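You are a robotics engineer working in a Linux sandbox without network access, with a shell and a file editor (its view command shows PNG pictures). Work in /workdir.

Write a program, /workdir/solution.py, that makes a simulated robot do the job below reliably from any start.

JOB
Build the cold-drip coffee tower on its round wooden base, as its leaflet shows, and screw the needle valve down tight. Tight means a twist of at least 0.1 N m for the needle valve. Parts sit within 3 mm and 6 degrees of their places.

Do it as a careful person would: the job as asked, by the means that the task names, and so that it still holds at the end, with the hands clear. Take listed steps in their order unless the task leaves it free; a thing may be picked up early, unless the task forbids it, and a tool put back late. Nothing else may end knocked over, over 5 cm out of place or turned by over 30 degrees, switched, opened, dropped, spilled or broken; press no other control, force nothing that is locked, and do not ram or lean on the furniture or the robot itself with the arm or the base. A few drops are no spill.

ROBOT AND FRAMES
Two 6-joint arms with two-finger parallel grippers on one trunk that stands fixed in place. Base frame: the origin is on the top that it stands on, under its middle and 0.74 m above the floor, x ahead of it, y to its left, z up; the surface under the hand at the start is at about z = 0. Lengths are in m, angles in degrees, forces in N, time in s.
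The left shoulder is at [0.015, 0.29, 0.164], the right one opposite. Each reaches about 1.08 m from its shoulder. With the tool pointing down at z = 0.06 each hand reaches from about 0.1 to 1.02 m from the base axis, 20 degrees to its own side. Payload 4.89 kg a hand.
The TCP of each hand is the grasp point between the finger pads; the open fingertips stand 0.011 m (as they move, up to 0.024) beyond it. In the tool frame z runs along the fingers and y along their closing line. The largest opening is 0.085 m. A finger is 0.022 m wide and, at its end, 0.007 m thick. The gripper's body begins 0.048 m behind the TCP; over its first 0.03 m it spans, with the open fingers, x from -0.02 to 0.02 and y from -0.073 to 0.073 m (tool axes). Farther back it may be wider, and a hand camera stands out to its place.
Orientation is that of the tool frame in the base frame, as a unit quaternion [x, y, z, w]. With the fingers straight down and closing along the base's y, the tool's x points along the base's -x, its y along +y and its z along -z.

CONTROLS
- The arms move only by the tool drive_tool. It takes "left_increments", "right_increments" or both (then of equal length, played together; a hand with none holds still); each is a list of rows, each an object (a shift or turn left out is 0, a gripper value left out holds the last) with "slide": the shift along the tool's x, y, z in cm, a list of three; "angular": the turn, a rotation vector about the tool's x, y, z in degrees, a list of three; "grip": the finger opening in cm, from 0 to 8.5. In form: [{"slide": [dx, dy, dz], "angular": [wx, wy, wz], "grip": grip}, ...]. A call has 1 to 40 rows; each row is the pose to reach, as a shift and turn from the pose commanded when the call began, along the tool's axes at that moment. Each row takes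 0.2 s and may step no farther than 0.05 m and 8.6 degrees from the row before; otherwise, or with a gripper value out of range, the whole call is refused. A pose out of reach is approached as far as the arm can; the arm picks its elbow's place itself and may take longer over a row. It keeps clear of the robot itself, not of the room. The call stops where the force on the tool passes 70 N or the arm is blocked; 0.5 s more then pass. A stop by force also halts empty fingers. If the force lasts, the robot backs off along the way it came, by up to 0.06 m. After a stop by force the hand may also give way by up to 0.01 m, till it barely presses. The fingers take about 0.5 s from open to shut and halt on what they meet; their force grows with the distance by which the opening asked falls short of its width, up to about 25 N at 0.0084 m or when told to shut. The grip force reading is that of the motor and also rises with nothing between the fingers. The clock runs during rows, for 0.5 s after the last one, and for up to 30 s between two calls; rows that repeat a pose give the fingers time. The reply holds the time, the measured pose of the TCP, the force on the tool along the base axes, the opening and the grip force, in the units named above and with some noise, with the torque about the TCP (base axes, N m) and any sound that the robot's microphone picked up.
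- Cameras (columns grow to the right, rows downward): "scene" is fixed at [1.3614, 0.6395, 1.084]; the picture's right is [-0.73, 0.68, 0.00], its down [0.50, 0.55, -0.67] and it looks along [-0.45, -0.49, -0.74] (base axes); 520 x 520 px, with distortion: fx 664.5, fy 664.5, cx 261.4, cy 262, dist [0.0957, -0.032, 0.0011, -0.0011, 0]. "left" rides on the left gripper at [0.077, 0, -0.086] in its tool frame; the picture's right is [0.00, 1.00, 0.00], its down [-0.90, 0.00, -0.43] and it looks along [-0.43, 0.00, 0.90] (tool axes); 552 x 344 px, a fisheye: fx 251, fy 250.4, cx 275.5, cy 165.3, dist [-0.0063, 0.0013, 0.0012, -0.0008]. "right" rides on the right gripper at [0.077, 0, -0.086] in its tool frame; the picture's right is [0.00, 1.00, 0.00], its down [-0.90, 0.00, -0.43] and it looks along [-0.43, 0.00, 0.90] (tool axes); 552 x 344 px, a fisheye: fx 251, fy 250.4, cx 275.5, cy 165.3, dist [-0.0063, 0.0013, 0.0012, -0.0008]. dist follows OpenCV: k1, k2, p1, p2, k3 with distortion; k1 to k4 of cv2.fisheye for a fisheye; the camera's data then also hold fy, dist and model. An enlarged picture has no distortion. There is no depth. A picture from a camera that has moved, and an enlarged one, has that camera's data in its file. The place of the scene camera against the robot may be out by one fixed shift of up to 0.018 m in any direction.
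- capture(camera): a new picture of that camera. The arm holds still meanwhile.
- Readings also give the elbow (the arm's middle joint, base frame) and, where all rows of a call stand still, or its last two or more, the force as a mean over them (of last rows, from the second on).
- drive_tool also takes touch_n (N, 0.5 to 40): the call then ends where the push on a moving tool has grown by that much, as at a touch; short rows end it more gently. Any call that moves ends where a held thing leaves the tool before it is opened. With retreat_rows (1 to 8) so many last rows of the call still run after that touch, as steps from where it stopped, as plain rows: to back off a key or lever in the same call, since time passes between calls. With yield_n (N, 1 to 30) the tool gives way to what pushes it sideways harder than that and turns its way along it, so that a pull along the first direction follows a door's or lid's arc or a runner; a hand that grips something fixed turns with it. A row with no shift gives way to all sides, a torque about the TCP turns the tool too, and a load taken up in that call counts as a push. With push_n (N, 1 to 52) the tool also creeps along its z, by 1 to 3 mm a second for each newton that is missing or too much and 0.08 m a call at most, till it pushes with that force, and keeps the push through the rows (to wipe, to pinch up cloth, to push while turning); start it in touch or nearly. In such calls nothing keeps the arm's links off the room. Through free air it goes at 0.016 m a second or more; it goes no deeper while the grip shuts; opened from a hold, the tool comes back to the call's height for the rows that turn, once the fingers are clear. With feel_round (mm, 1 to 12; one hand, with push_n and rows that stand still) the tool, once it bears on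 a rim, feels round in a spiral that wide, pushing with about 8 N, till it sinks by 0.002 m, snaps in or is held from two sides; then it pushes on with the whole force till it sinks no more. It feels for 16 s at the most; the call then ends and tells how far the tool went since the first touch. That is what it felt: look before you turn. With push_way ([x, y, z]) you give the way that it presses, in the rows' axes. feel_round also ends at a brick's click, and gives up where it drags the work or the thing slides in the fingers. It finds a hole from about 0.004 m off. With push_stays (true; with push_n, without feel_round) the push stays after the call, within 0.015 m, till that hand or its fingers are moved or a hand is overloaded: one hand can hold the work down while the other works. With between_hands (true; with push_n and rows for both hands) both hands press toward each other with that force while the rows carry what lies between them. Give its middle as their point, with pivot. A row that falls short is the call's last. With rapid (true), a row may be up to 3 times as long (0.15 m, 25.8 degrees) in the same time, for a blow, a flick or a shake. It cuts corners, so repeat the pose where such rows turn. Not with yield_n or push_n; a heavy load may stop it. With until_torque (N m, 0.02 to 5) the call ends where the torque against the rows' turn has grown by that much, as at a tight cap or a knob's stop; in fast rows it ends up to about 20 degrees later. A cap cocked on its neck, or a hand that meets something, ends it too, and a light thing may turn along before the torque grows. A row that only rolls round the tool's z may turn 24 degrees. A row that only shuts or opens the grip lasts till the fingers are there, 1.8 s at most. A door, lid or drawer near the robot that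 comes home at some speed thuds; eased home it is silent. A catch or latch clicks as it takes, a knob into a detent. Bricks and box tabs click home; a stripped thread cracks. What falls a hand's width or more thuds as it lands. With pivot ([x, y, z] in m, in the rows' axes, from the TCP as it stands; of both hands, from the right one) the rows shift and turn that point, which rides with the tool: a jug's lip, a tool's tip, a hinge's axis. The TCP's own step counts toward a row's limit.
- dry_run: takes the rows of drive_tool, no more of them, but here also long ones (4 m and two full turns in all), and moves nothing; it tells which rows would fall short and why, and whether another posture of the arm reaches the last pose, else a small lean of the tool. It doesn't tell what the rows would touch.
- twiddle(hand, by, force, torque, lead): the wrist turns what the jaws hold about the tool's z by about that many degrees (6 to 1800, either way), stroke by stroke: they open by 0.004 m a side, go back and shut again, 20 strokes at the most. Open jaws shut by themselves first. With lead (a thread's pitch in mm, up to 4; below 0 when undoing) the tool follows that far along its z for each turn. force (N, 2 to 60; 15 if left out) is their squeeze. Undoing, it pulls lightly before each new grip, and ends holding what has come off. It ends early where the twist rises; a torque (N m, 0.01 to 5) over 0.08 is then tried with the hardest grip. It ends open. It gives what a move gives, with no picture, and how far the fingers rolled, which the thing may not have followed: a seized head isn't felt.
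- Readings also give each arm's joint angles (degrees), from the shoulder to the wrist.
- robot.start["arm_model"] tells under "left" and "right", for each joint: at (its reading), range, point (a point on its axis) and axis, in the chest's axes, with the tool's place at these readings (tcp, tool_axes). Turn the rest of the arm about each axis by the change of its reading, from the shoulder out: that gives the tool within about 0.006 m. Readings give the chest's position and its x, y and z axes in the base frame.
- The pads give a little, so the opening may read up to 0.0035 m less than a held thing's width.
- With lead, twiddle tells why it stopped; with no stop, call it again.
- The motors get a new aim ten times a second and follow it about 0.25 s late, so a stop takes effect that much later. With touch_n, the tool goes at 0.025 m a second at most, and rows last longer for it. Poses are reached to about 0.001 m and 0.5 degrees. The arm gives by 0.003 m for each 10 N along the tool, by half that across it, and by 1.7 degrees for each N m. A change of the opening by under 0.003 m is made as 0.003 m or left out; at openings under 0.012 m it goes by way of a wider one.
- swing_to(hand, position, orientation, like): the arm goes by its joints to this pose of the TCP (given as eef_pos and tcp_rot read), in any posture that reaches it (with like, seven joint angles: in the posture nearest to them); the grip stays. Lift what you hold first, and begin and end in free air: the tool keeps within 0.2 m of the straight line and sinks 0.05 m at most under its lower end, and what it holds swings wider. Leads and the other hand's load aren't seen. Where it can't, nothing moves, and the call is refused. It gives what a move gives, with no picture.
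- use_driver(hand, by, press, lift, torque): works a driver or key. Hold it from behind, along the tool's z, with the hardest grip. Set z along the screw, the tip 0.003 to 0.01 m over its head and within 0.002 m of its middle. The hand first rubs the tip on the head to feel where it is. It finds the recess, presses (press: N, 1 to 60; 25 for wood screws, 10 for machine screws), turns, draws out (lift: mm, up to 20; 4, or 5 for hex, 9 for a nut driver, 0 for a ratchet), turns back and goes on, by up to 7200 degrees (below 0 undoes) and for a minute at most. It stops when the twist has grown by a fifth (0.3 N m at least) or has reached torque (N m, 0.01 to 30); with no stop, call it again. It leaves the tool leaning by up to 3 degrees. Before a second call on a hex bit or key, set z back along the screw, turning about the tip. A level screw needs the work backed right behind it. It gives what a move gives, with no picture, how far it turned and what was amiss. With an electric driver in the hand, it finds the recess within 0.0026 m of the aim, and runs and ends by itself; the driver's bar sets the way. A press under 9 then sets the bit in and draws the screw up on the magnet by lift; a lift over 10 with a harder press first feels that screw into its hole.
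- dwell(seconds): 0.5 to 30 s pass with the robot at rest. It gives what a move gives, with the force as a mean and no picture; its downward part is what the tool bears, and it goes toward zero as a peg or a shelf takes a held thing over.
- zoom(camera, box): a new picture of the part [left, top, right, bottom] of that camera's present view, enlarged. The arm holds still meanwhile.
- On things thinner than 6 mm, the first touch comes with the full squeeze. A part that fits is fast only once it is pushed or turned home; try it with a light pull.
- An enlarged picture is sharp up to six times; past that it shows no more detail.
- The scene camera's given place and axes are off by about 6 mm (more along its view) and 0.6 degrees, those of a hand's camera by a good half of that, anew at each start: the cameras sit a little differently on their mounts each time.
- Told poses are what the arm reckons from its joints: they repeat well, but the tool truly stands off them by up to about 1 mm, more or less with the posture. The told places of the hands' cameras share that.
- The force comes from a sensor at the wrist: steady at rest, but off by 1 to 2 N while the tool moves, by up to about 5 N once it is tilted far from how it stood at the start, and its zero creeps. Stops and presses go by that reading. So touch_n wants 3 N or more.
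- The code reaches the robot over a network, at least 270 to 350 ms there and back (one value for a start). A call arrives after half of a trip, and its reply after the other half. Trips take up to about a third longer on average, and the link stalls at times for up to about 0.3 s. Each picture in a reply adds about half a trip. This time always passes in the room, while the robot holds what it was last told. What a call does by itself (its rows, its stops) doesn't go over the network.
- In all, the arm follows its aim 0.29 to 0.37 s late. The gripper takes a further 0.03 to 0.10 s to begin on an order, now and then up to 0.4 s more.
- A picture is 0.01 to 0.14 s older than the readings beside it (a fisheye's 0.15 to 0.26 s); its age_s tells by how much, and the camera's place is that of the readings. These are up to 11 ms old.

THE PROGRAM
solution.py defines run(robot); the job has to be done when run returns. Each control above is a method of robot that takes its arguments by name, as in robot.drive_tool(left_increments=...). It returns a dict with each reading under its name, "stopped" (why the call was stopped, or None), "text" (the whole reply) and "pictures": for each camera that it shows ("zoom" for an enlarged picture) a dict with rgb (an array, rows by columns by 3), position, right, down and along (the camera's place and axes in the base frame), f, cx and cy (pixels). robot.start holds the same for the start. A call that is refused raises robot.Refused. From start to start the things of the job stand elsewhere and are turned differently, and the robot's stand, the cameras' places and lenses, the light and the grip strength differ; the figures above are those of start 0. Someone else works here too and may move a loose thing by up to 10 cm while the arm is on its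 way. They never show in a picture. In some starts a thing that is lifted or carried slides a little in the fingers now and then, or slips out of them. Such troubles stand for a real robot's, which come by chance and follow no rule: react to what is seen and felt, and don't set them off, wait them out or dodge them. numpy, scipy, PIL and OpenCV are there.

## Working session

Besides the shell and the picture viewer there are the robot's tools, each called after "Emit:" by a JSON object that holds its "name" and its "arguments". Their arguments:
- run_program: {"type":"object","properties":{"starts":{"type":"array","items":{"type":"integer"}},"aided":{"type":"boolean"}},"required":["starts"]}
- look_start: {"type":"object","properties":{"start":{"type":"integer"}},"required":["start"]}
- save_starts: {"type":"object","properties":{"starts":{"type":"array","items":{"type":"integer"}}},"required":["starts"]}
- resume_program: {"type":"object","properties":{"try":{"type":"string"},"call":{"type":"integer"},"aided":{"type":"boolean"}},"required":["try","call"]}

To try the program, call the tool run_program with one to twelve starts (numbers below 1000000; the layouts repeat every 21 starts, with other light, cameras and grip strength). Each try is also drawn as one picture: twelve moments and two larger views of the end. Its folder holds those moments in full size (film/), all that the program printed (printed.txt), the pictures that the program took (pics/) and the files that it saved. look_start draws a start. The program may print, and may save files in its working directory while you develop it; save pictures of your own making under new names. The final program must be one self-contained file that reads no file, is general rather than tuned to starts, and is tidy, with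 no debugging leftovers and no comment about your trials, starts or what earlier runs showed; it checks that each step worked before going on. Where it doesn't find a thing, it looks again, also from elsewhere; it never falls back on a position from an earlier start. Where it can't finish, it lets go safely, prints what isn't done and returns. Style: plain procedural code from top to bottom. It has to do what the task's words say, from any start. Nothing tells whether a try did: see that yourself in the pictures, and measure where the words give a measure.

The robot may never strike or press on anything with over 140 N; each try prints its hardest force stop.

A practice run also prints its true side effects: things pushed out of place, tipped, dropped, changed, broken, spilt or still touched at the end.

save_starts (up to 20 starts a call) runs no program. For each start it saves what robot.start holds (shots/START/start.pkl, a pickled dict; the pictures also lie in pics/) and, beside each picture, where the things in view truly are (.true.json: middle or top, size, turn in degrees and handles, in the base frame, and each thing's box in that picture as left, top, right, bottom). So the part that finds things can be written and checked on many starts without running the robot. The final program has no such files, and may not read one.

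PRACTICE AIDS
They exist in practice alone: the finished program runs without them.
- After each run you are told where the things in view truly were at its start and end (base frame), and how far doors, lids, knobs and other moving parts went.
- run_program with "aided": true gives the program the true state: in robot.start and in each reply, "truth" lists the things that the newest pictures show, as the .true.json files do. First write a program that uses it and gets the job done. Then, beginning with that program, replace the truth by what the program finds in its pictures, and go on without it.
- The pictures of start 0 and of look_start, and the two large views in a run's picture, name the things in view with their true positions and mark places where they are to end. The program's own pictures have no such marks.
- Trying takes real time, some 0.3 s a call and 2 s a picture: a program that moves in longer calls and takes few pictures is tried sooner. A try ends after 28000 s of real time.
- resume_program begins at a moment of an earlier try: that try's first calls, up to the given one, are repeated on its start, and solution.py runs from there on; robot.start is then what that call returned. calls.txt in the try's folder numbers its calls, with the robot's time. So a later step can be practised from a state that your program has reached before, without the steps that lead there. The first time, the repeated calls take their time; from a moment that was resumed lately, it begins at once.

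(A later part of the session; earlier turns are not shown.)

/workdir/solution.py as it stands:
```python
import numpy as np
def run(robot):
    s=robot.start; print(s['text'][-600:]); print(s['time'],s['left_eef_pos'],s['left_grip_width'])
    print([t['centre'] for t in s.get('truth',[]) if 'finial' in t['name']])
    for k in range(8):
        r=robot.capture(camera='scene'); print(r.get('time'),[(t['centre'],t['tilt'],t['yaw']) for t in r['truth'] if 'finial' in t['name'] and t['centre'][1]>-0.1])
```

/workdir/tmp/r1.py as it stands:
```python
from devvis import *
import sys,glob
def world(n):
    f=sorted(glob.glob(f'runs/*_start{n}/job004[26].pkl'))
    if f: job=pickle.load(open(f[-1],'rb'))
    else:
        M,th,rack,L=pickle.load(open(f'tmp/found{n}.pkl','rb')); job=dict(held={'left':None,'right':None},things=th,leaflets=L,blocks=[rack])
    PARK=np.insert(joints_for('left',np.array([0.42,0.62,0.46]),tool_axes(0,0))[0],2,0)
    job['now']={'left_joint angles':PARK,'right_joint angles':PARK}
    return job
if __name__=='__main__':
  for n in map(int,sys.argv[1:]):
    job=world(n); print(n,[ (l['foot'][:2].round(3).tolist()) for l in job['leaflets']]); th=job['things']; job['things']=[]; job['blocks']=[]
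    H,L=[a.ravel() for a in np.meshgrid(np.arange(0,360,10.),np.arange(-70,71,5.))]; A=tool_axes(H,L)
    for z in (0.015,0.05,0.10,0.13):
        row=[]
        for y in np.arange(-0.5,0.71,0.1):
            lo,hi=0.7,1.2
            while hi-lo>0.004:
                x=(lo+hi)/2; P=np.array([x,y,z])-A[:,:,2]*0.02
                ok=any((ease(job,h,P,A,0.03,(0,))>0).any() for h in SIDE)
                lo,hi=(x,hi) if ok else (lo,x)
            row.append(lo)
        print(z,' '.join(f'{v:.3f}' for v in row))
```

```bash
cd /workdir && ls && wc -l src/*.py && nproc
```

```text
__pycache__
dev.py
devjob.py
devrun.py
devvis.py
ed.py
kin.py
lg.sh
lp.sh
mk.py
mont.py
pics
py
runs
shots
solution.py
src
start0
stub.py
tmp
    18 src/a_head.py
    84 src/b_arm.py
    74 src/c_parts.py
   190 src/d_room.py
    92 src/e_move.py
   240 src/f_sight.py
    15 src/g_look.py
   199 src/h_find.py
   127 src/i_plan.py
    95 src/j_survey.py
   269 src/k_act.py
   285 src/l_stage.py
    96 src/m_screw.py
    85 src/n_build.py
    31 src/o_run.py
  1900 total
2
```

```bash
cd /workdir && cat mk.py stub.py devrun.py && cat tmp/k1.py | head -80 && cat tmp/sum.py
```

```text
"""concatenate src into solution.py (dev hooks stripped)"""
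import glob,re,sys
s=''.join(open(f).read() for f in sorted(glob.glob('/workdir/src/[a-y]_*.py')))
s=s.replace('def note(*words):\n    pass\n\n\n','')
s=re.sub(r'(?m)^ +note\(.*\n','',s)
s=re.sub(r'\n{4,}','\n\n\n',s)
s=re.sub(r'(?<!\n)\n\n(# -{20})',r'\n\n\n\1',s)
open(sys.argv[1] if len(sys.argv)>1 else '/workdir/solution.py','w').write(s)
compile(s,'s','exec'); print(s.count('\n'),'lines')
import sys; sys.path.insert(0,'/workdir')
from devrun import *
def go(robot):
    job=begin(robot); low=survey(job); keep(low,'low.pkl'); note('plan','surveyed')
    persist(job,learn_mounts,low); del low; note('plan','learnt'); stage(job); note('plan','staged'); build(job); print('DONE',LOG['calls'],job['now']['time'],time.process_time())
def run(robot):
    quiet(); guarded(go,robot); tail(1)
"""dev wrappers: logging, overlays, checkpoints"""
from devvis import *
import devjob, traceback, os
G=devjob.__dict__; LOG=dict(n=0,calls=0,verbose=True)
def tilt_of(ax): return np.degrees(np.array([ax[0,2],ax[1,2]]))
def fmt(v,k=1): return '['+' '.join(f'{x:.{k}f}' for x in np.ravel(v))+']'
def note(tag,*w):
    if len(w)==2 and isinstance(w[1],dict) and 'picture' in w[1]:
        t,s=w; LOG['n']+=1; job=LOG['job']
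        d=Rotation.from_matrix(s['axes']@t['axes'].T).as_rotvec(degrees=True)
        print(f"  {LOG['n']:03d} {tag} {t['kind']} agree {s['agree']:.2f} view {s['in_view']:.2f} d={fmt((s['foot']-t['foot'])*1000)} rot={fmt(d)} at {fmt(s['foot']*1000)}")
        im=overlay(s['picture'],[s],[o for o in others_than(job,t)],label=False); cv2.putText(im,f"{LOG['n']} {tag} {t['kind']} {s['agree']:.2f}",(4,20),0,0.7,(255,0,0),2)
        cv2.imwrite(f"ov{LOG['n']:03d}.jpg",im[:,:,::-1])
        p={k:v for k,v in s['picture'].items() if k not in('slopes','maps')}; pass
        slim=lambda x:{k:v for k,v in x.items() if k in('kind','foot','axes','holes','block')}
        pickle.dump(dict(tag=tag,picture=p,prior=slim(t),fit=slim(s),others=[slim(o) for o in others_than(job,t)]),open(f"fit{LOG['n']:03d}.pkl",'wb'))
    else:
        out=[]
        for x in w:
            if isinstance(x,dict): out.append(' '.join(f'{k}={v:.3g}' if isinstance(v,(float,np.floating)) else f'{k}={v}' for k,v in x.items() if not isinstance(v,(tuple,list,dict,np.ndarray))))
            elif isinstance(x,np.ndarray): out.append(fmt(x))
            elif isinstance(x,float): out.append(f'{x:.4g}')
            else: out.append(str(x))
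        print(('' if tag=='plan' else '  ')+tag,*out)
        if tag=='plan': save(LOG['job'])
def save(job):
    pickle.dump({k:v for k,v in job.items() if k!='robot'},open(f"job{LOG['calls']:04d}.pkl",'wb')); print('   @call',LOG['calls'],'t',job['now'].get('time'))
def watch(job,r):
    T=r.get('truth')
    if not T: return
    old=LOG.setdefault('truth',{}); now={}
    for t in T: now.setdefault(t['name'],[]).append(np.array(t['centre']))
    held=[t['kind'] for t in job['held'].values() if t is not None]
    for name,L in now.items():
        for c in L:
            if name in old and min(np.linalg.norm(c-o) for o in old[name])>0.004 and NAMES[name] not in held:
                print(f"  TRUTH @{LOG['calls']} {NAMES[name]} now at {fmt(c*1000,0)}"); old[name].append(c)
        if name not in old: old[name]=L
_ask=G['ask']
def ask(job,control,**a):
    r=_ask(job,control,**a); LOG['calls']+=1; LOG['job']=job
    watch(job,r)
    if LOG['calls']>LOG.get('cap',1100): raise RuntimeError('call cap')
    ex=[l for l in r['text'].split('\n') if l and not l.startswith(('left_','right_','chest','time','left joints','right joints','hardest press','stops so far'))] if control!='zoom' else []
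    h='left' if 'left_increments' in a else 'right' if 'right_increments' in a else a.get('hand') or LOG.get('h') or next((k for k in SIDE if job['now'][k+'_grip_width']<0.05),'right'); LOG['h']=h
    opts={k:v for k,v in a.items() if not k.endswith('increments')}
    rows=a.get(f'{h}_increments',[])
    if control not in('zoom','capture') and (ex or opts or (len(rows)==1 and 'grip' in rows[0])):
        print(f"      {LOG['calls']} {control[:5]} {h[0]} {' '.join(opts)} z={r[h+'_eef_pos'][2]*1000:.1f} F={fmt(r[h+'_contact_force'])} M={fmt(r[h+'_moment'],2)} w={r[h+'_grip_width']*1000:.1f} g={r[h+'_gripper_force']:.0f}",' | '.join(ex).replace('; the commanded pose now lies on the row\'s line, as far along as the tool got','').replace('the force on the tool changed by as much as was asked','touch')[:300])
    return r
G['note']=note; G['ask']=ask
def guarded(f,*a):
    try: f(*a)
    except Exception as e:
        traceback.print_exc(limit=-2,file=sys.stdout)
def quiet():
    """print goes to log.txt; only the tail is shown"""
    sys.stdout=open('log.txt','w',buffering=1)
def tail(n=3):
    sys.stdout.close(); sys.stdout=sys.__stdout__; print(''.join(l[:150].rstrip()+'\n' for l in open('log.txt').readlines()[-n:]))
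def begin(robot):
    job=new_job(robot); LOG['job']=job; pickle.dump(robot.start.get('truth'),open('truth.pkl','wb')); watch(job,robot.start); return job
def keep(pictures,name):
    pickle.dump([{k:v for k,v in p.items() if k not in('slopes','maps','table')} for p in pictures],open(name,'wb'))
def resume(robot,path):
    job=pickle.load(open(path,'rb')); job['robot']=robot; LOG['calls']=int(path[-8:-4]); LOG['job']=job
    robot.start.setdefault('pictures',{})
    for h,c in pickle.load(open('/workdir/shots/0/start.pkl','rb'))['pictures'].items(): robot.start['pictures'].setdefault(h,c)
    return job
"""offline: kinematic fake robot, believed world = truth"""
from r1 import *
import devjob, traceback
G=devjob.__dict__
class Fake:
    class Refused(Exception): pass
    def __init__(s):
        s.pose={h:parking(h) for h in SIDE}; s.w={h:0.085 for h in SIDE}; s.n=0; s.t=0; s.job=None; s.start=s.read()
    def read(s):
        r=dict(stopped=None,text='',time=s.t)
        for h,(p,R) in s.pose.items():
            r[h+'_eef_pos']=p; r[h+'_tcp_rot']=Rotation.from_matrix(R).as_quat(); r[h+'_grip_width']=s.w[h]; r[h+'_joint angles']=np.insert(joints_for(h,p,R)[0],2,0)
            r[h+'_contact_force']=np.zeros(3); r[h+'_moment']=np.array([0,0,0.2*(s.w[h]<0.025)])
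        return r
    def drive_tool(s,**a):
        h='left' if 'left_increments' in a else 'right'; p0,R0=s.pose[h]; s.n+=1; last=(p0,R0); text=''
        for row in a[h+'_increments']:
            p=p0+R0@np.array(row['slide'])/100; R=R0@Rotation.from_rotvec(row['angular'],degrees=True).as_matrix()
            if np.linalg.norm(p-last[0])>0.05 or angle_between(R,last[1])>8.6: raise s.Refused('step')
            if np.isnan(joints_for(h,p,R)).any(): text='out of reach'; print('   !! out of reach'); break
            last=(p,R); s.t+=0.2
            if 'grip' in row:
                s.w[h]=row['grip']/100
                if row['grip']==0:
                    t=min(s.job['things'],key=lambda t:thing_gap(t,p[None])[0]); s.w[h]=GRIPS[s.taking][0]*MM
        s.pose[h]=last; s.t+=1
        if 'until_torque' in a:
            s.strokes=getattr(s,'strokes',0)+1
            if s.strokes>2: s.pose[h]=(p0,R0); return {**s.read(),'stopped':'torque'}
        return {**s.read(),'text':text}
def fake_inspect(job,hand,thing,freedom,target=None,wider=()):
    job['robot'].n+=1
    return {**thing,'foot':thing['foot'].copy(),'there':True,'agree':1,'in_view':1,'picture':{'axes':np.eye(3),'eye':thing['foot']+UP}}
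_take=G['take']
def take(job,thing,plan):
    job['robot'].taking=thing['kind']; _take(job,thing,plan)
def note(tag,*w):
    if tag in('look','hold','seat','done','short','top','stroke'): return
    if w[0]=='screw': print('   screw',round(w[1]['worth'],1)); return
    if tag=='plan' and w[0]=='take':
        if V or w[2]['merit']<0.25: print(f"   take {w[1]} {w[2]['hand']} m={w[2]['merit']:.2f} lean {w[2]['lean']}")
        return
    print('  ',tag,*[np.round(x,2) if isinstance(x,(float,np.ndarray)) else x for x in w])
G.update(fit=lambda p,t,*a:{**t,"agree":0},inspect=fake_inspect,take=take,note=note)
def full(n):
    W=world(n); rb=Fake(); job=new_job(rb); rb.job=job
    for k in('things','leaflets','blocks'): job[k]=W[k]
    job['things']=[{k:v for k,v in t.items() if k in('kind','foot','axes','holes')} for t in job['things']]
    y=job['blocks'][0]['foot'][1]; ys=[t['foot'][1] for t in job['things']]
    job['fences']=W.get('fences') or [{"foot":np.array([0.9,e+s*0.3,0]),"axes":np.eye(3),"block":(0.6,0.6,0.2)} for s,e in((-1,min(y-0.34,min(ys)-0.1)),(1,max(y+0.72,max(ys)+0.1)))]
    nd=of(job,'needle')[0]; nd['home']={**as_seat('needle',nd),'on':[]}
    job['built']=of(job,'base'); return job
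V=0
if __name__=='__main__':
    for n in map(int,sys.argv[1:]):
        job=full(n); t0=time.time(); print('L',n,'base',job['built'][0]['foot'][:2].round(3),flush=True)
        try:
            stage(job); print('   staged',round(time.time()-t0),'s',flush=True); build(job)
        except Exception: traceback.print_exc(limit=-3,file=sys.stdout)
        print('   built',len(job['built'])-1,'calls',job['robot'].n,'t',round(job['robot'].t),'cpu',round(time.time()-t0),flush=True)
import sys,re
for f in sys.argv[1:]:
    out=''
    for l in open(f):
        l=l.strip()
        if l.startswith('L '): out+='\n'+l.split(' base')[0]+': '
        elif l.startswith('plan pull'): w=l.split(); out+=f"p-{w[2][:4]}{w[3][0].upper()}{float(w[4].strip('[]')):.1f} "
        elif l.startswith('plan relocate'): w=l.split(); out+=f"R-{w[2][:4]}{w[3]} "
        elif l.startswith('take'): out+='('+l[5:]+') '
        else: out+='| '+l[:70]+' '
    print(out)
```

```bash
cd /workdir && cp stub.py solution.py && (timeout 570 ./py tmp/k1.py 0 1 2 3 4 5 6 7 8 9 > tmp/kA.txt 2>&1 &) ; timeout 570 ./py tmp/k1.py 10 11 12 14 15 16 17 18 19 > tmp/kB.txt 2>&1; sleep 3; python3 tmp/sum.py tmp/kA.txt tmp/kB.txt
```

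```text
L 0: p-funnR0.9 p-funnR0.9 p-funnR0.9 | staged 5 s | screw 7.1 | built 19 calls 833 t 1510 cpu 48 
L 1: R-fini0.48 (finial left m=0.21 lean -95) R-fini0.88 p-sievR0.4 p-sievR0.1 p-sievR0.6 p-sievR0.4 R-siev0.87 p-vessL0.6 R-vess0.85 | staged 29 s R-fini0.82 R-lid0.65 | screw 5.3 | built 19 calls 988 t 1778 cpu 55 
L 2: p-sievR0.8 p-sievR0.9 p-sievR0.9 | staged 5 s | screw 6.0 | built 19 calls 855 t 1559 cpu 39 
L 3: R-vess0.95 p-lidR1.0 | staged 8 s | screw 6.1 | built 19 calls 844 t 1523 cpu 43 
L 4: p-lidR1.0 | staged 6 s | screw 5.7 | built 19 calls 855 t 1528 cpu 36 
L 5: p-sievL0.9 p-sievL0.9 | staged 5 s | screw 6.2 | built 19 calls 842 t 1513 cpu 37 
L 6: p-funnL1.0 R-filt0.49 (filter right m=0.16 lean -20) | staged 10 s p-sievR0.9 p-sievR0.9 p-sievR0.4 p-sievR0.8 p-sievR-0.0 p-sievL0.7 p-sievL0.9 p-sievL0.9 | screw 6.4 | built 19 calls 941 t 1701 cpu 58 
L 7: R-cham0.98 p-sievR0.9 p-sievR0.9 | staged 7 s | screw 6.1 | built 19 calls 860 t 1564 cpu 42 
L 8: R-lid0.64 R-vess0.82 (needle right m=0.08 lean 35) p-finiR0.1 p-finiR0.3 p-finiR0.6 p-finiR0.6 p-finiR0.6 | staged 13 s 

L 10: p-sievR0.9 p-sievR0.9 p-sievR0.9 | staged 5 s R-fini0.9 R-fini0.8 R-lid0.64 | screw 5.4 | built 19 calls 913 t 1638 cpu 38 
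L 11: p-finiR0.9 p-finiR1.0 p-finiR1.0 p-baseL1.0 | staged 7 s R-siev0.87 R-fini0.84 | screw 3.0 | built 19 calls 946 t 1681 cpu 27 
L 12: p-funnL0.9 p-chamR0.9 | staged 6 s | screw 6.2 | built 19 calls 857 t 1574 cpu 38 
L 14: R-siev0.95 p-funnR1.0 p-funnR1.0 p-filtR0.7 p-filtR0.7 | staged 11 s | screw 5.6 | built 19 calls 890 t 1620 cpu 40 
L 15: p-finiL1.0 p-finiL0.9 p-finiL0.9 p-finiL0.9 R-fini0.75 (finial left m=0.25 lean -25) (needle left m=0.21 lean 25) p-vessL0.3 p-vessL0.7 R-vess0.95 p-filtL0.6 p-filtL0.8 | staged 18 s R-lid0.46 | screw 7.9 | built 19 calls 962 t 1725 cpu 49 
L 16: p-finiL1.0 p-finiL1.0 p-finiL1.0 R-fini0.88 p-finiR0.9 p-finiR1.0 p-finiR1.0 p-finiR1.0 R-vess0.95 p-lidR0.9 | staged 21 s R-siev0.87 R-fini0.84 R-lid0.39 | screw 5.4 | built 19 calls 1018 t 1801 cpu 51 
L 17: p-lidR1.0 p-lidR1.0 R-cham0.98 p-filtR0.5 p-filtR0.6 p-filtR0.6 | staged 10 s | screw 6.5 | built 19 calls 881 t 1619 cpu 45 
L 18: R-fini0.88 R-fini0.68 (finial left m=0.23 lean 5) p-lidL0.5 p-lidL0.9 R-lid0.62 (needle left m=0.25 lean -15) p-funnL0.3 p-funnL0.9 p-funnL1.0 p-funnL1.0 | staged 17 s R-siev0.87 | screw 5.4 | built 19 calls 964 t 1696 cpu 39 
L 19: R-fini0.78 p-filtL0.9 p-filtL0.9 R-filt0.77 p-funnL0.9 p-funnL1.0 p-sievR0.4 p-sievR0.9 p-sievR0.9 p-sievR0.9 p-sievR1.0 p-sievR1.0 | staged 14 s R-fini0.82 R-fini0.47 (finial right m=0.20 lean -95) | screw 5.7 | built 19 calls 1019 t 1817 cpu 49 
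```

```bash
cd /workdir && python3 tmp/sum.py tmp/kA.txt | tail -3; pgrep -af k1.py; cat solution.py
```

```text
L 7: R-cham0.98 p-sievR0.9 p-sievR0.9 | staged 7 s | screw 6.1 | built 19 calls 860 t 1564 cpu 42 
L 8: R-lid0.64 R-vess0.82 (needle right m=0.08 lean 35) p-finiR0.1 p-finiR0.3 p-finiR0.6 p-finiR0.6 p-finiR0.6 | staged 13 s R-fini0.88 R-fini0.78 | screw 6.0 | built 19 calls 945 t 1691 cpu 41 
L 9: p-sievR0.9 p-sievR0.9 p-sievR0.9 p-sievR0.9 R-siev0.93 p-lidL0.9 | staged 10 s | screw 9.1 | built 19 calls 892 t 1558 cpu 49 
import sys; sys.path.insert(0,'/workdir')
from devrun import *
def go(robot):
    job=begin(robot); low=survey(job); keep(low,'low.pkl'); note('plan','surveyed')
    persist(job,learn_mounts,low); del low; note('plan','learnt'); stage(job); note('plan','staged'); build(job); print('DONE',LOG['calls'],job['now']['time'],time.process_time())
def run(robot):
    quiet(); guarded(go,robot); tail(1)
```

Emit:
{"name": "run_program", "arguments": {"starts": [13,12,2,3,7,4], "aided": true}}

```text
start 13: the program ran to its end; ended at 1444 s after 617 calls; force stops 0; side effects: none; picture: runs/042_start13/film.png
truly, at the start (base frame, m): tower base middle [0.814, 0.042, 0.01], turned 86.0 degrees; tower post middle [0.751, -0.135, 0.07], turned 91.0 degrees; tower post middle [0.708, -0.262, 0.07], turned 91.0 degrees; tower post middle [0.707, -0.22, 0.07], turned 91.0 degrees; tower post middle [0.706, -0.178, 0.07], turned 91.0 degrees; tower post middle [0.705, -0.136, 0.07], turned 91.0 degrees; tower post middle [0.704, -0.094, 0.07], turned 91.0 degrees; brass finial middle [0.932, -0.213, 0.013], turned 0.0 degrees; brass finial middle [0.992, -0.153, 0.013], turned 20.0 degrees; brass finial middle [0.943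, -0.046, 0.013], turned 17.0 degrees; tower ring middle [0.905, 0.361, 0.01], turned 74.0 degrees; tower ring middle [0.717, 0.328, 0.01], turned 93.0 degrees; small carafe middle [0.875, -0.118, 0.036], turned 84.0 degrees; drip funnel middle [0.817, 0.194, 0.009], turned 23.0 degrees; amber coffee chamber middle [0.663, 0.12, 0.033], turned 123.0 degrees; stemmed filter middle [0.984, -0.302, 0.027], turned -121.0 degrees
truly, at the end (base frame, m): tower base middle [0.814, 0.042, 0.01], turned 86.0 degrees; tower post middle [0.759, 0.046, 0.182], turned 87.0 degrees; tower post middle [0.838, -0.007, 0.067], turned -163.0 degrees; tower post middle [0.759, 0.046, 0.068], turned 88.0 degrees; tower post middle [0.845, 0.087, 0.067], turned 88.0 degrees; tower post middle [0.845, 0.087, 0.182], turned 178.0 degrees; tower post middle [0.837, -0.008, 0.182], turned 177.0 degrees; brass finial middle [0.759, 0.046, 0.254], turned 14.0 degrees; brass finial middle [0.837, -0.008, 0.254], turned -8.0 degrees; brass finial middle [0.844, 0.087, 0.254], turned -17.0 degrees; tower ring middle [0.814, 0.042, 0.125], turned 86.0 degrees; tower ring middle [0.813, 0.042, 0.24], turned 86.0 degrees; small carafe middle [0.815, 0.041, 0.052], turned 136.0 degrees; drip funnel middle [0.814, 0.041, 0.09], turned 19.0 degrees; amber coffee chamber middle [0.814, 0.042, 0.14], turned -170.0 degrees; stemmed filter middle [0.815, 0.042, 0.138], turned -158.0 degrees
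DONE 617 1443.6 112.507712832

start 12: the program ran to its end; ended at 1305 s after 559 calls; force stops 0; side effects: none; picture: runs/042_start12/film.png
truly, at the start (base frame, m): tower base middle [0.821, 0.004, 0.01], turned 102.0 degrees; tower post middle [0.749, -0.174, 0.07], turned 88.0 degrees; tower post middle [0.699, -0.299, 0.07], turned 88.0 degrees; tower post middle [0.7, -0.257, 0.07], turned 88.0 degrees; tower post middle [0.702, -0.215, 0.07], turned 88.0 degrees; tower post middle [0.703, -0.173, 0.07], turned 88.0 degrees; tower post middle [0.704, -0.131, 0.07], turned 88.0 degrees; brass finial middle [0.912, -0.345, 0.013], turned -70.0 degrees; brass finial middle [0.865, -0.312, 0.013], turned 126.0 degrees; brass finial middle [0.8, -0.399, 0.013], turned 86.0 degrees; tower ring middle [0.916, 0.252, 0.01], turned 84.0 degrees; tower ring middle [0.745, 0.399, 0.01], turned -78.0 degrees; small carafe middle [0.712, 0.199, 0.036], turned -117.0 degrees; drip funnel middle [0.966, 0.056, 0.009], turned -81.0 degrees; amber coffee chamber middle [0.983, -0.075, 0.033], turned 141.0 degrees; stemmed filter middle [0.942, -0.193, 0.027], turned -123.0 degrees
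truly, at the end (base frame, m): tower base middle [0.822, 0.005, 0.01], turned 102.0 degrees; tower post middle [0.769, -0.006, 0.182], turned 50.0 degrees; tower post middle [0.859, -0.036, 0.067], turned -170.0 degrees; tower post middle [0.768, -0.007, 0.067], turned 91.0 degrees; tower post middle [0.859, -0.035, 0.182], turned -30.0 degrees; tower post middle [0.839, 0.057, 0.068], turned 89.0 degrees; tower post middle [0.839, 0.058, 0.182], turned 162.0 degrees; brass finial middle [0.769, -0.007, 0.254], turned 31.0 degrees; brass finial middle [0.859, -0.035, 0.254], turned -133.0 degrees; brass finial middle [0.839, 0.058, 0.254], turned -80.0 degrees; tower ring middle [0.822, 0.005, 0.125], turned 102.0 degrees; tower ring middle [0.822, 0.006, 0.24], turned 103.0 degrees; small carafe middle [0.822, 0.005, 0.052], turned -116.0 degrees; drip funnel middle [0.821, 0.004, 0.09], turned -83.0 degrees; amber coffee chamber middle [0.822, 0.006, 0.14], turned 134.0 degrees; stemmed filter middle [0.822, 0.006, 0.138], turned 42.0 degrees
DONE 558 1305.0 109.700235665

start 2: the program ran to its end; ended at 1341 s after 570 calls; force stops 0; side effects: none; picture: runs/042_start2/film.png
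truly, at the start (base frame, m): tower base middle [0.826, -0.033, 0.01], turned 89.0 degrees; tower post middle [0.733, -0.193, 0.07], turned 90.0 degrees; tower post middle [0.687, -0.319, 0.07], turned 90.0 degrees; tower post middle [0.687, -0.277, 0.07], turned 90.0 degrees; tower post middle [0.687, -0.235, 0.07], turned 90.0 degrees; tower post middle [0.687, -0.193, 0.07], turned 90.0 degrees; tower post middle [0.687, -0.151, 0.07], turned 90.0 degrees; brass finial middle [0.954, -0.31, 0.013], turned 90.0 degrees; brass finial middle [0.717, -0.025, 0.013], turned -33.0 degrees; brass finial middle [0.912, -0.147, 0.013], turned 102.0 degrees; tower ring middle [0.915, 0.307, 0.01], turned -94.0 degrees; tower ring middle [0.734, 0.327, 0.01], turned 89.0 degrees; small carafe middle [0.728, 0.16, 0.036], turned 86.0 degrees; drip funnel middle [0.952, 0.176, 0.009], turned -66.0 degrees; amber coffee chamber middle [0.858, 0.147, 0.033], turned 82.0 degrees; stemmed filter middle [0.854, -0.181, 0.027], turned -59.0 degrees
truly, at the end (base frame, m): tower base middle [0.825, -0.033, 0.01], turned 89.0 degrees; tower post middle [0.77, -0.032, 0.182], turned 68.0 degrees; tower post middle [0.852, -0.081, 0.068], turned 121.0 degrees; tower post middle [0.77, -0.032, 0.068], turned 89.0 degrees; tower post middle [0.853, 0.014, 0.182], turned -122.0 degrees; tower post middle [0.851, -0.081, 0.182], turned -171.0 degrees; tower post middle [0.853, 0.014, 0.068], turned 159.0 degrees; brass finial middle [0.853, 0.014, 0.254], turned 81.0 degrees; brass finial middle [0.77, -0.032, 0.254], turned -33.0 degrees; brass finial middle [0.851, -0.081, 0.254], turned 80.0 degrees; tower ring middle [0.825, -0.033, 0.125], turned -151.0 degrees; tower ring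 middle [0.825, -0.033, 0.24], turned -31.0 degrees; small carafe middle [0.826, -0.033, 0.052], turned 175.0 degrees; drip funnel middle [0.826, -0.033, 0.09], turned -47.0 degrees; amber coffee chamber middle [0.826, -0.033, 0.14], turned 171.0 degrees; stemmed filter middle [0.825, -0.033, 0.138], turned 162.0 degrees
DONE 569 1340.7 103.787436566

start 3: the program ran to its end; ended at 1208 s after 534 calls; force stops 0; side effects: none; picture: runs/042_start3/film.png
truly, at the start (base frame, m): tower base middle [0.82, -0.01, 0.01], turned 90.0 degrees; tower post middle [0.735, -0.205, 0.07], turned 91.0 degrees; tower post middle [0.692, -0.332, 0.07], turned 91.0 degrees; tower post middle [0.691, -0.29, 0.07], turned 91.0 degrees; tower post middle [0.69, -0.248, 0.07], turned 91.0 degrees; tower post middle [0.689, -0.206, 0.07], turned 91.0 degrees; tower post middle [0.689, -0.164, 0.07], turned 91.0 degrees; brass finial middle [0.705, -0.397, 0.013], turned 57.0 degrees; brass finial middle [0.767, -0.112, 0.013], turned -81.0 degrees; brass finial middle [0.805, -0.337, 0.013], turned -26.0 degrees; tower ring middle [0.928, 0.259, 0.01], turned 5.0 degrees; tower ring middle [0.739, 0.351, 0.01], turned -168.0 degrees; small carafe middle [0.77, 0.158, 0.036], turned 110.0 degrees; drip funnel middle [0.692, -0.028, 0.009], turned -32.0 degrees; amber coffee chamber middle [0.951, 0.116, 0.033], turned -18.0 degrees; stemmed filter middle [0.963, -0.29, 0.027], turned -14.0 degrees
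truly, at the end (base frame, m): tower base middle [0.82, -0.009, 0.01], turned 90.0 degrees; tower post middle [0.766, -0.009, 0.182], turned 61.0 degrees; tower post middle [0.848, -0.057, 0.068], turned 142.0 degrees; tower post middle [0.765, -0.009, 0.068], turned 92.0 degrees; tower post middle [0.848, 0.038, 0.182], turned -178.0 degrees; tower post middle [0.847, -0.056, 0.182], turned -159.0 degrees; tower post middle [0.847, 0.039, 0.068], turned 111.0 degrees; brass finial middle [0.848, -0.057, 0.254], turned -43.0 degrees; brass finial middle [0.765, -0.009, 0.254], turned -109.0 degrees; brass finial middle [0.848, 0.038, 0.254], turned -167.0 degrees; tower ring middle [0.82, -0.009, 0.125], turned -30.0 degrees; tower ring middle [0.82, -0.009, 0.24], turned -30.0 degrees; small carafe middle [0.82, -0.01, 0.052], turned 160.0 degrees; drip funnel middle [0.82, -0.01, 0.09], turned 27.0 degrees; amber coffee chamber middle [0.821, -0.009, 0.14], turned -17.0 degrees; drip spreader middle [0.82, -0.009, 0.177], turned 51.0 degrees
DONE 534 1207.5 103.047280651

start 7: the program ran to its end; ended at 1254 s after 566 calls; force stops 0; side effects: none; picture: runs/042_start7/film.png
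truly, at the start (base frame, m): tower base middle [0.82, -0.01, 0.01], turned 90.0 degrees; tower post middle [0.737, -0.193, 0.07], turned 89.0 degrees; tower post middle [0.689, -0.318, 0.07], turned 89.0 degrees; tower post middle [0.69, -0.276, 0.07], turned 89.0 degrees; tower post middle [0.69, -0.234, 0.07], turned 89.0 degrees; tower post middle [0.691, -0.192, 0.07], turned 89.0 degrees; tower post middle [0.691, -0.15, 0.07], turned 89.0 degrees; brass finial middle [0.67, -0.408, 0.013], turned -67.0 degrees; brass finial middle [0.909, -0.216, 0.013], turned -43.0 degrees; brass finial middle [0.708, -0.059, 0.013], turned 163.0 degrees; tower ring middle [0.916, 0.301, 0.01], turned -134.0 degrees; tower ring middle [0.724, 0.34, 0.01], turned 3.0 degrees; small carafe middle [0.736, 0.161, 0.036], turned -63.0 degrees; drip funnel middle [0.974, 0.154, 0.009], turned -15.0 degrees; amber coffee chamber middle [0.942, 0.05, 0.033], turned 161.0 degrees; stemmed filter middle [0.709, 0.048, 0.027], turned 29.0 degrees
truly, at the end (base frame, m): tower base middle [0.82, -0.01, 0.01], turned 90.0 degrees; tower post middle [0.766, -0.01, 0.182], turned 50.0 degrees; tower post middle [0.848, -0.057, 0.068], turned 133.0 degrees; tower post middle [0.766, -0.01, 0.068], turned 90.0 degrees; tower post middle [0.848, -0.057, 0.182], turned -150.0 degrees; tower post middle [0.848, 0.038, 0.068], turned 90.0 degrees; tower post middle [0.848, 0.038, 0.182], turned -180.0 degrees; brass finial middle [0.849, 0.038, 0.254], turned -146.0 degrees; brass finial middle [0.848, -0.057, 0.254], turned -62.0 degrees; brass finial middle [0.766, -0.009, 0.254], turned 166.0 degrees; tower ring middle [0.821, -0.01, 0.125], turned -150.0 degrees; tower ring middle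 [0.821, -0.01, 0.24], turned -150.0 degrees; small carafe middle [0.82, -0.01, 0.052], turned -13.0 degrees; drip funnel middle [0.82, -0.01, 0.09], turned -16.0 degrees; amber coffee chamber middle [0.821, -0.01, 0.14], turned 142.0 degrees; stemmed filter middle [0.821, -0.011, 0.138], turned 50.0 degrees
DONE 564 1253.5 104.252487953

start 4: the program ran to its end; ended at 1179 s after 504 calls; force stops 0; side effects: none; picture: runs/042_start4/film.png
truly, at the start (base frame, m): tower base middle [0.827, 0.023, 0.01], turned 94.0 degrees; tower post middle [0.733, -0.143, 0.07], turned 90.0 degrees; tower post middle [0.687, -0.269, 0.07], turned 90.0 degrees; tower post middle [0.687, -0.227, 0.07], turned 90.0 degrees; tower post middle [0.687, -0.185, 0.07], turned 90.0 degrees; tower post middle [0.687, -0.143, 0.07], turned 90.0 degrees; tower post middle [0.687, -0.101, 0.07], turned 90.0 degrees; brass finial middle [0.704, -0.353, 0.013], turned -51.0 degrees; brass finial middle [0.681, 0.085, 0.013], turned -50.0 degrees; brass finial middle [0.785, -0.275, 0.013], turned 26.0 degrees; tower ring middle [0.917, 0.32, 0.01], turned -5.0 degrees; tower ring middle [0.742, 0.338, 0.01], turned 85.0 degrees; small carafe middle [0.749, 0.184, 0.036], turned 4.0 degrees; drip funnel middle [0.938, 0.178, 0.009], turned 8.0 degrees; amber coffee chamber middle [0.84, 0.175, 0.033], turned 87.0 degrees; stemmed filter middle [0.797, -0.359, 0.027], turned -52.0 degrees
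truly, at the end (base frame, m): tower base middle [0.826, 0.023, 0.01], turned 94.0 degrees; tower post middle [0.771, 0.021, 0.182], turned 94.0 degrees; tower post middle [0.857, -0.022, 0.068], turned -104.0 degrees; tower post middle [0.771, 0.02, 0.068], turned 97.0 degrees; tower post middle [0.851, 0.072, 0.068], turned 94.0 degrees; tower post middle [0.856, -0.022, 0.182], turned 4.0 degrees; tower post middle [0.85, 0.073, 0.182], turned 143.0 degrees; brass finial middle [0.77, 0.021, 0.254], turned -127.0 degrees; brass finial middle [0.85, 0.073, 0.254], turned 14.0 degrees; brass finial middle [0.856, -0.022, 0.254], turned -98.0 degrees; tower ring middle [0.826, 0.024, 0.24], turned -27.0 degrees; tower ring middle [0.826, 0.024, 0.125], turned -27.0 degrees; small carafe middle [0.827, 0.022, 0.052], turned 33.0 degrees; drip funnel middle [0.827, 0.022, 0.09], turned 3.0 degrees; amber coffee chamber middle [0.826, 0.024, 0.14], turned -169.0 degrees; stemmed filter middle [0.825, 0.024, 0.138], turned 53.0 degrees
DONE 504 1178.4 97.031407882
```

```bash
cd /workdir && cat lp.sh && sh lp.sh 042 150 | head -120
```

```text
#!/bin/bash
# events only
grep -v '@call' runs/$1/log.txt | grep -v '  short \[.* -\?[012]\.[0-9]\] 0$\|  short \[.* [34]\.[0-9]\] 0.004$\|drive . touch_n\|^      [0-9]* drive .  z\|^  [0-9][0-9][0-9] ' | grep -v 'plan take .* merit=0.[3-9].*style=[01]' | sed 's/ number=[0-9]*//; s/ opening=[0-9.]*//; s/^plan //; s/\.0\b//g; s/^ *//' | cut -c1-${2:-100} | tr '\n' ';' | fold -w 2000grep: runs/042/log.txt: No such file or directory
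```

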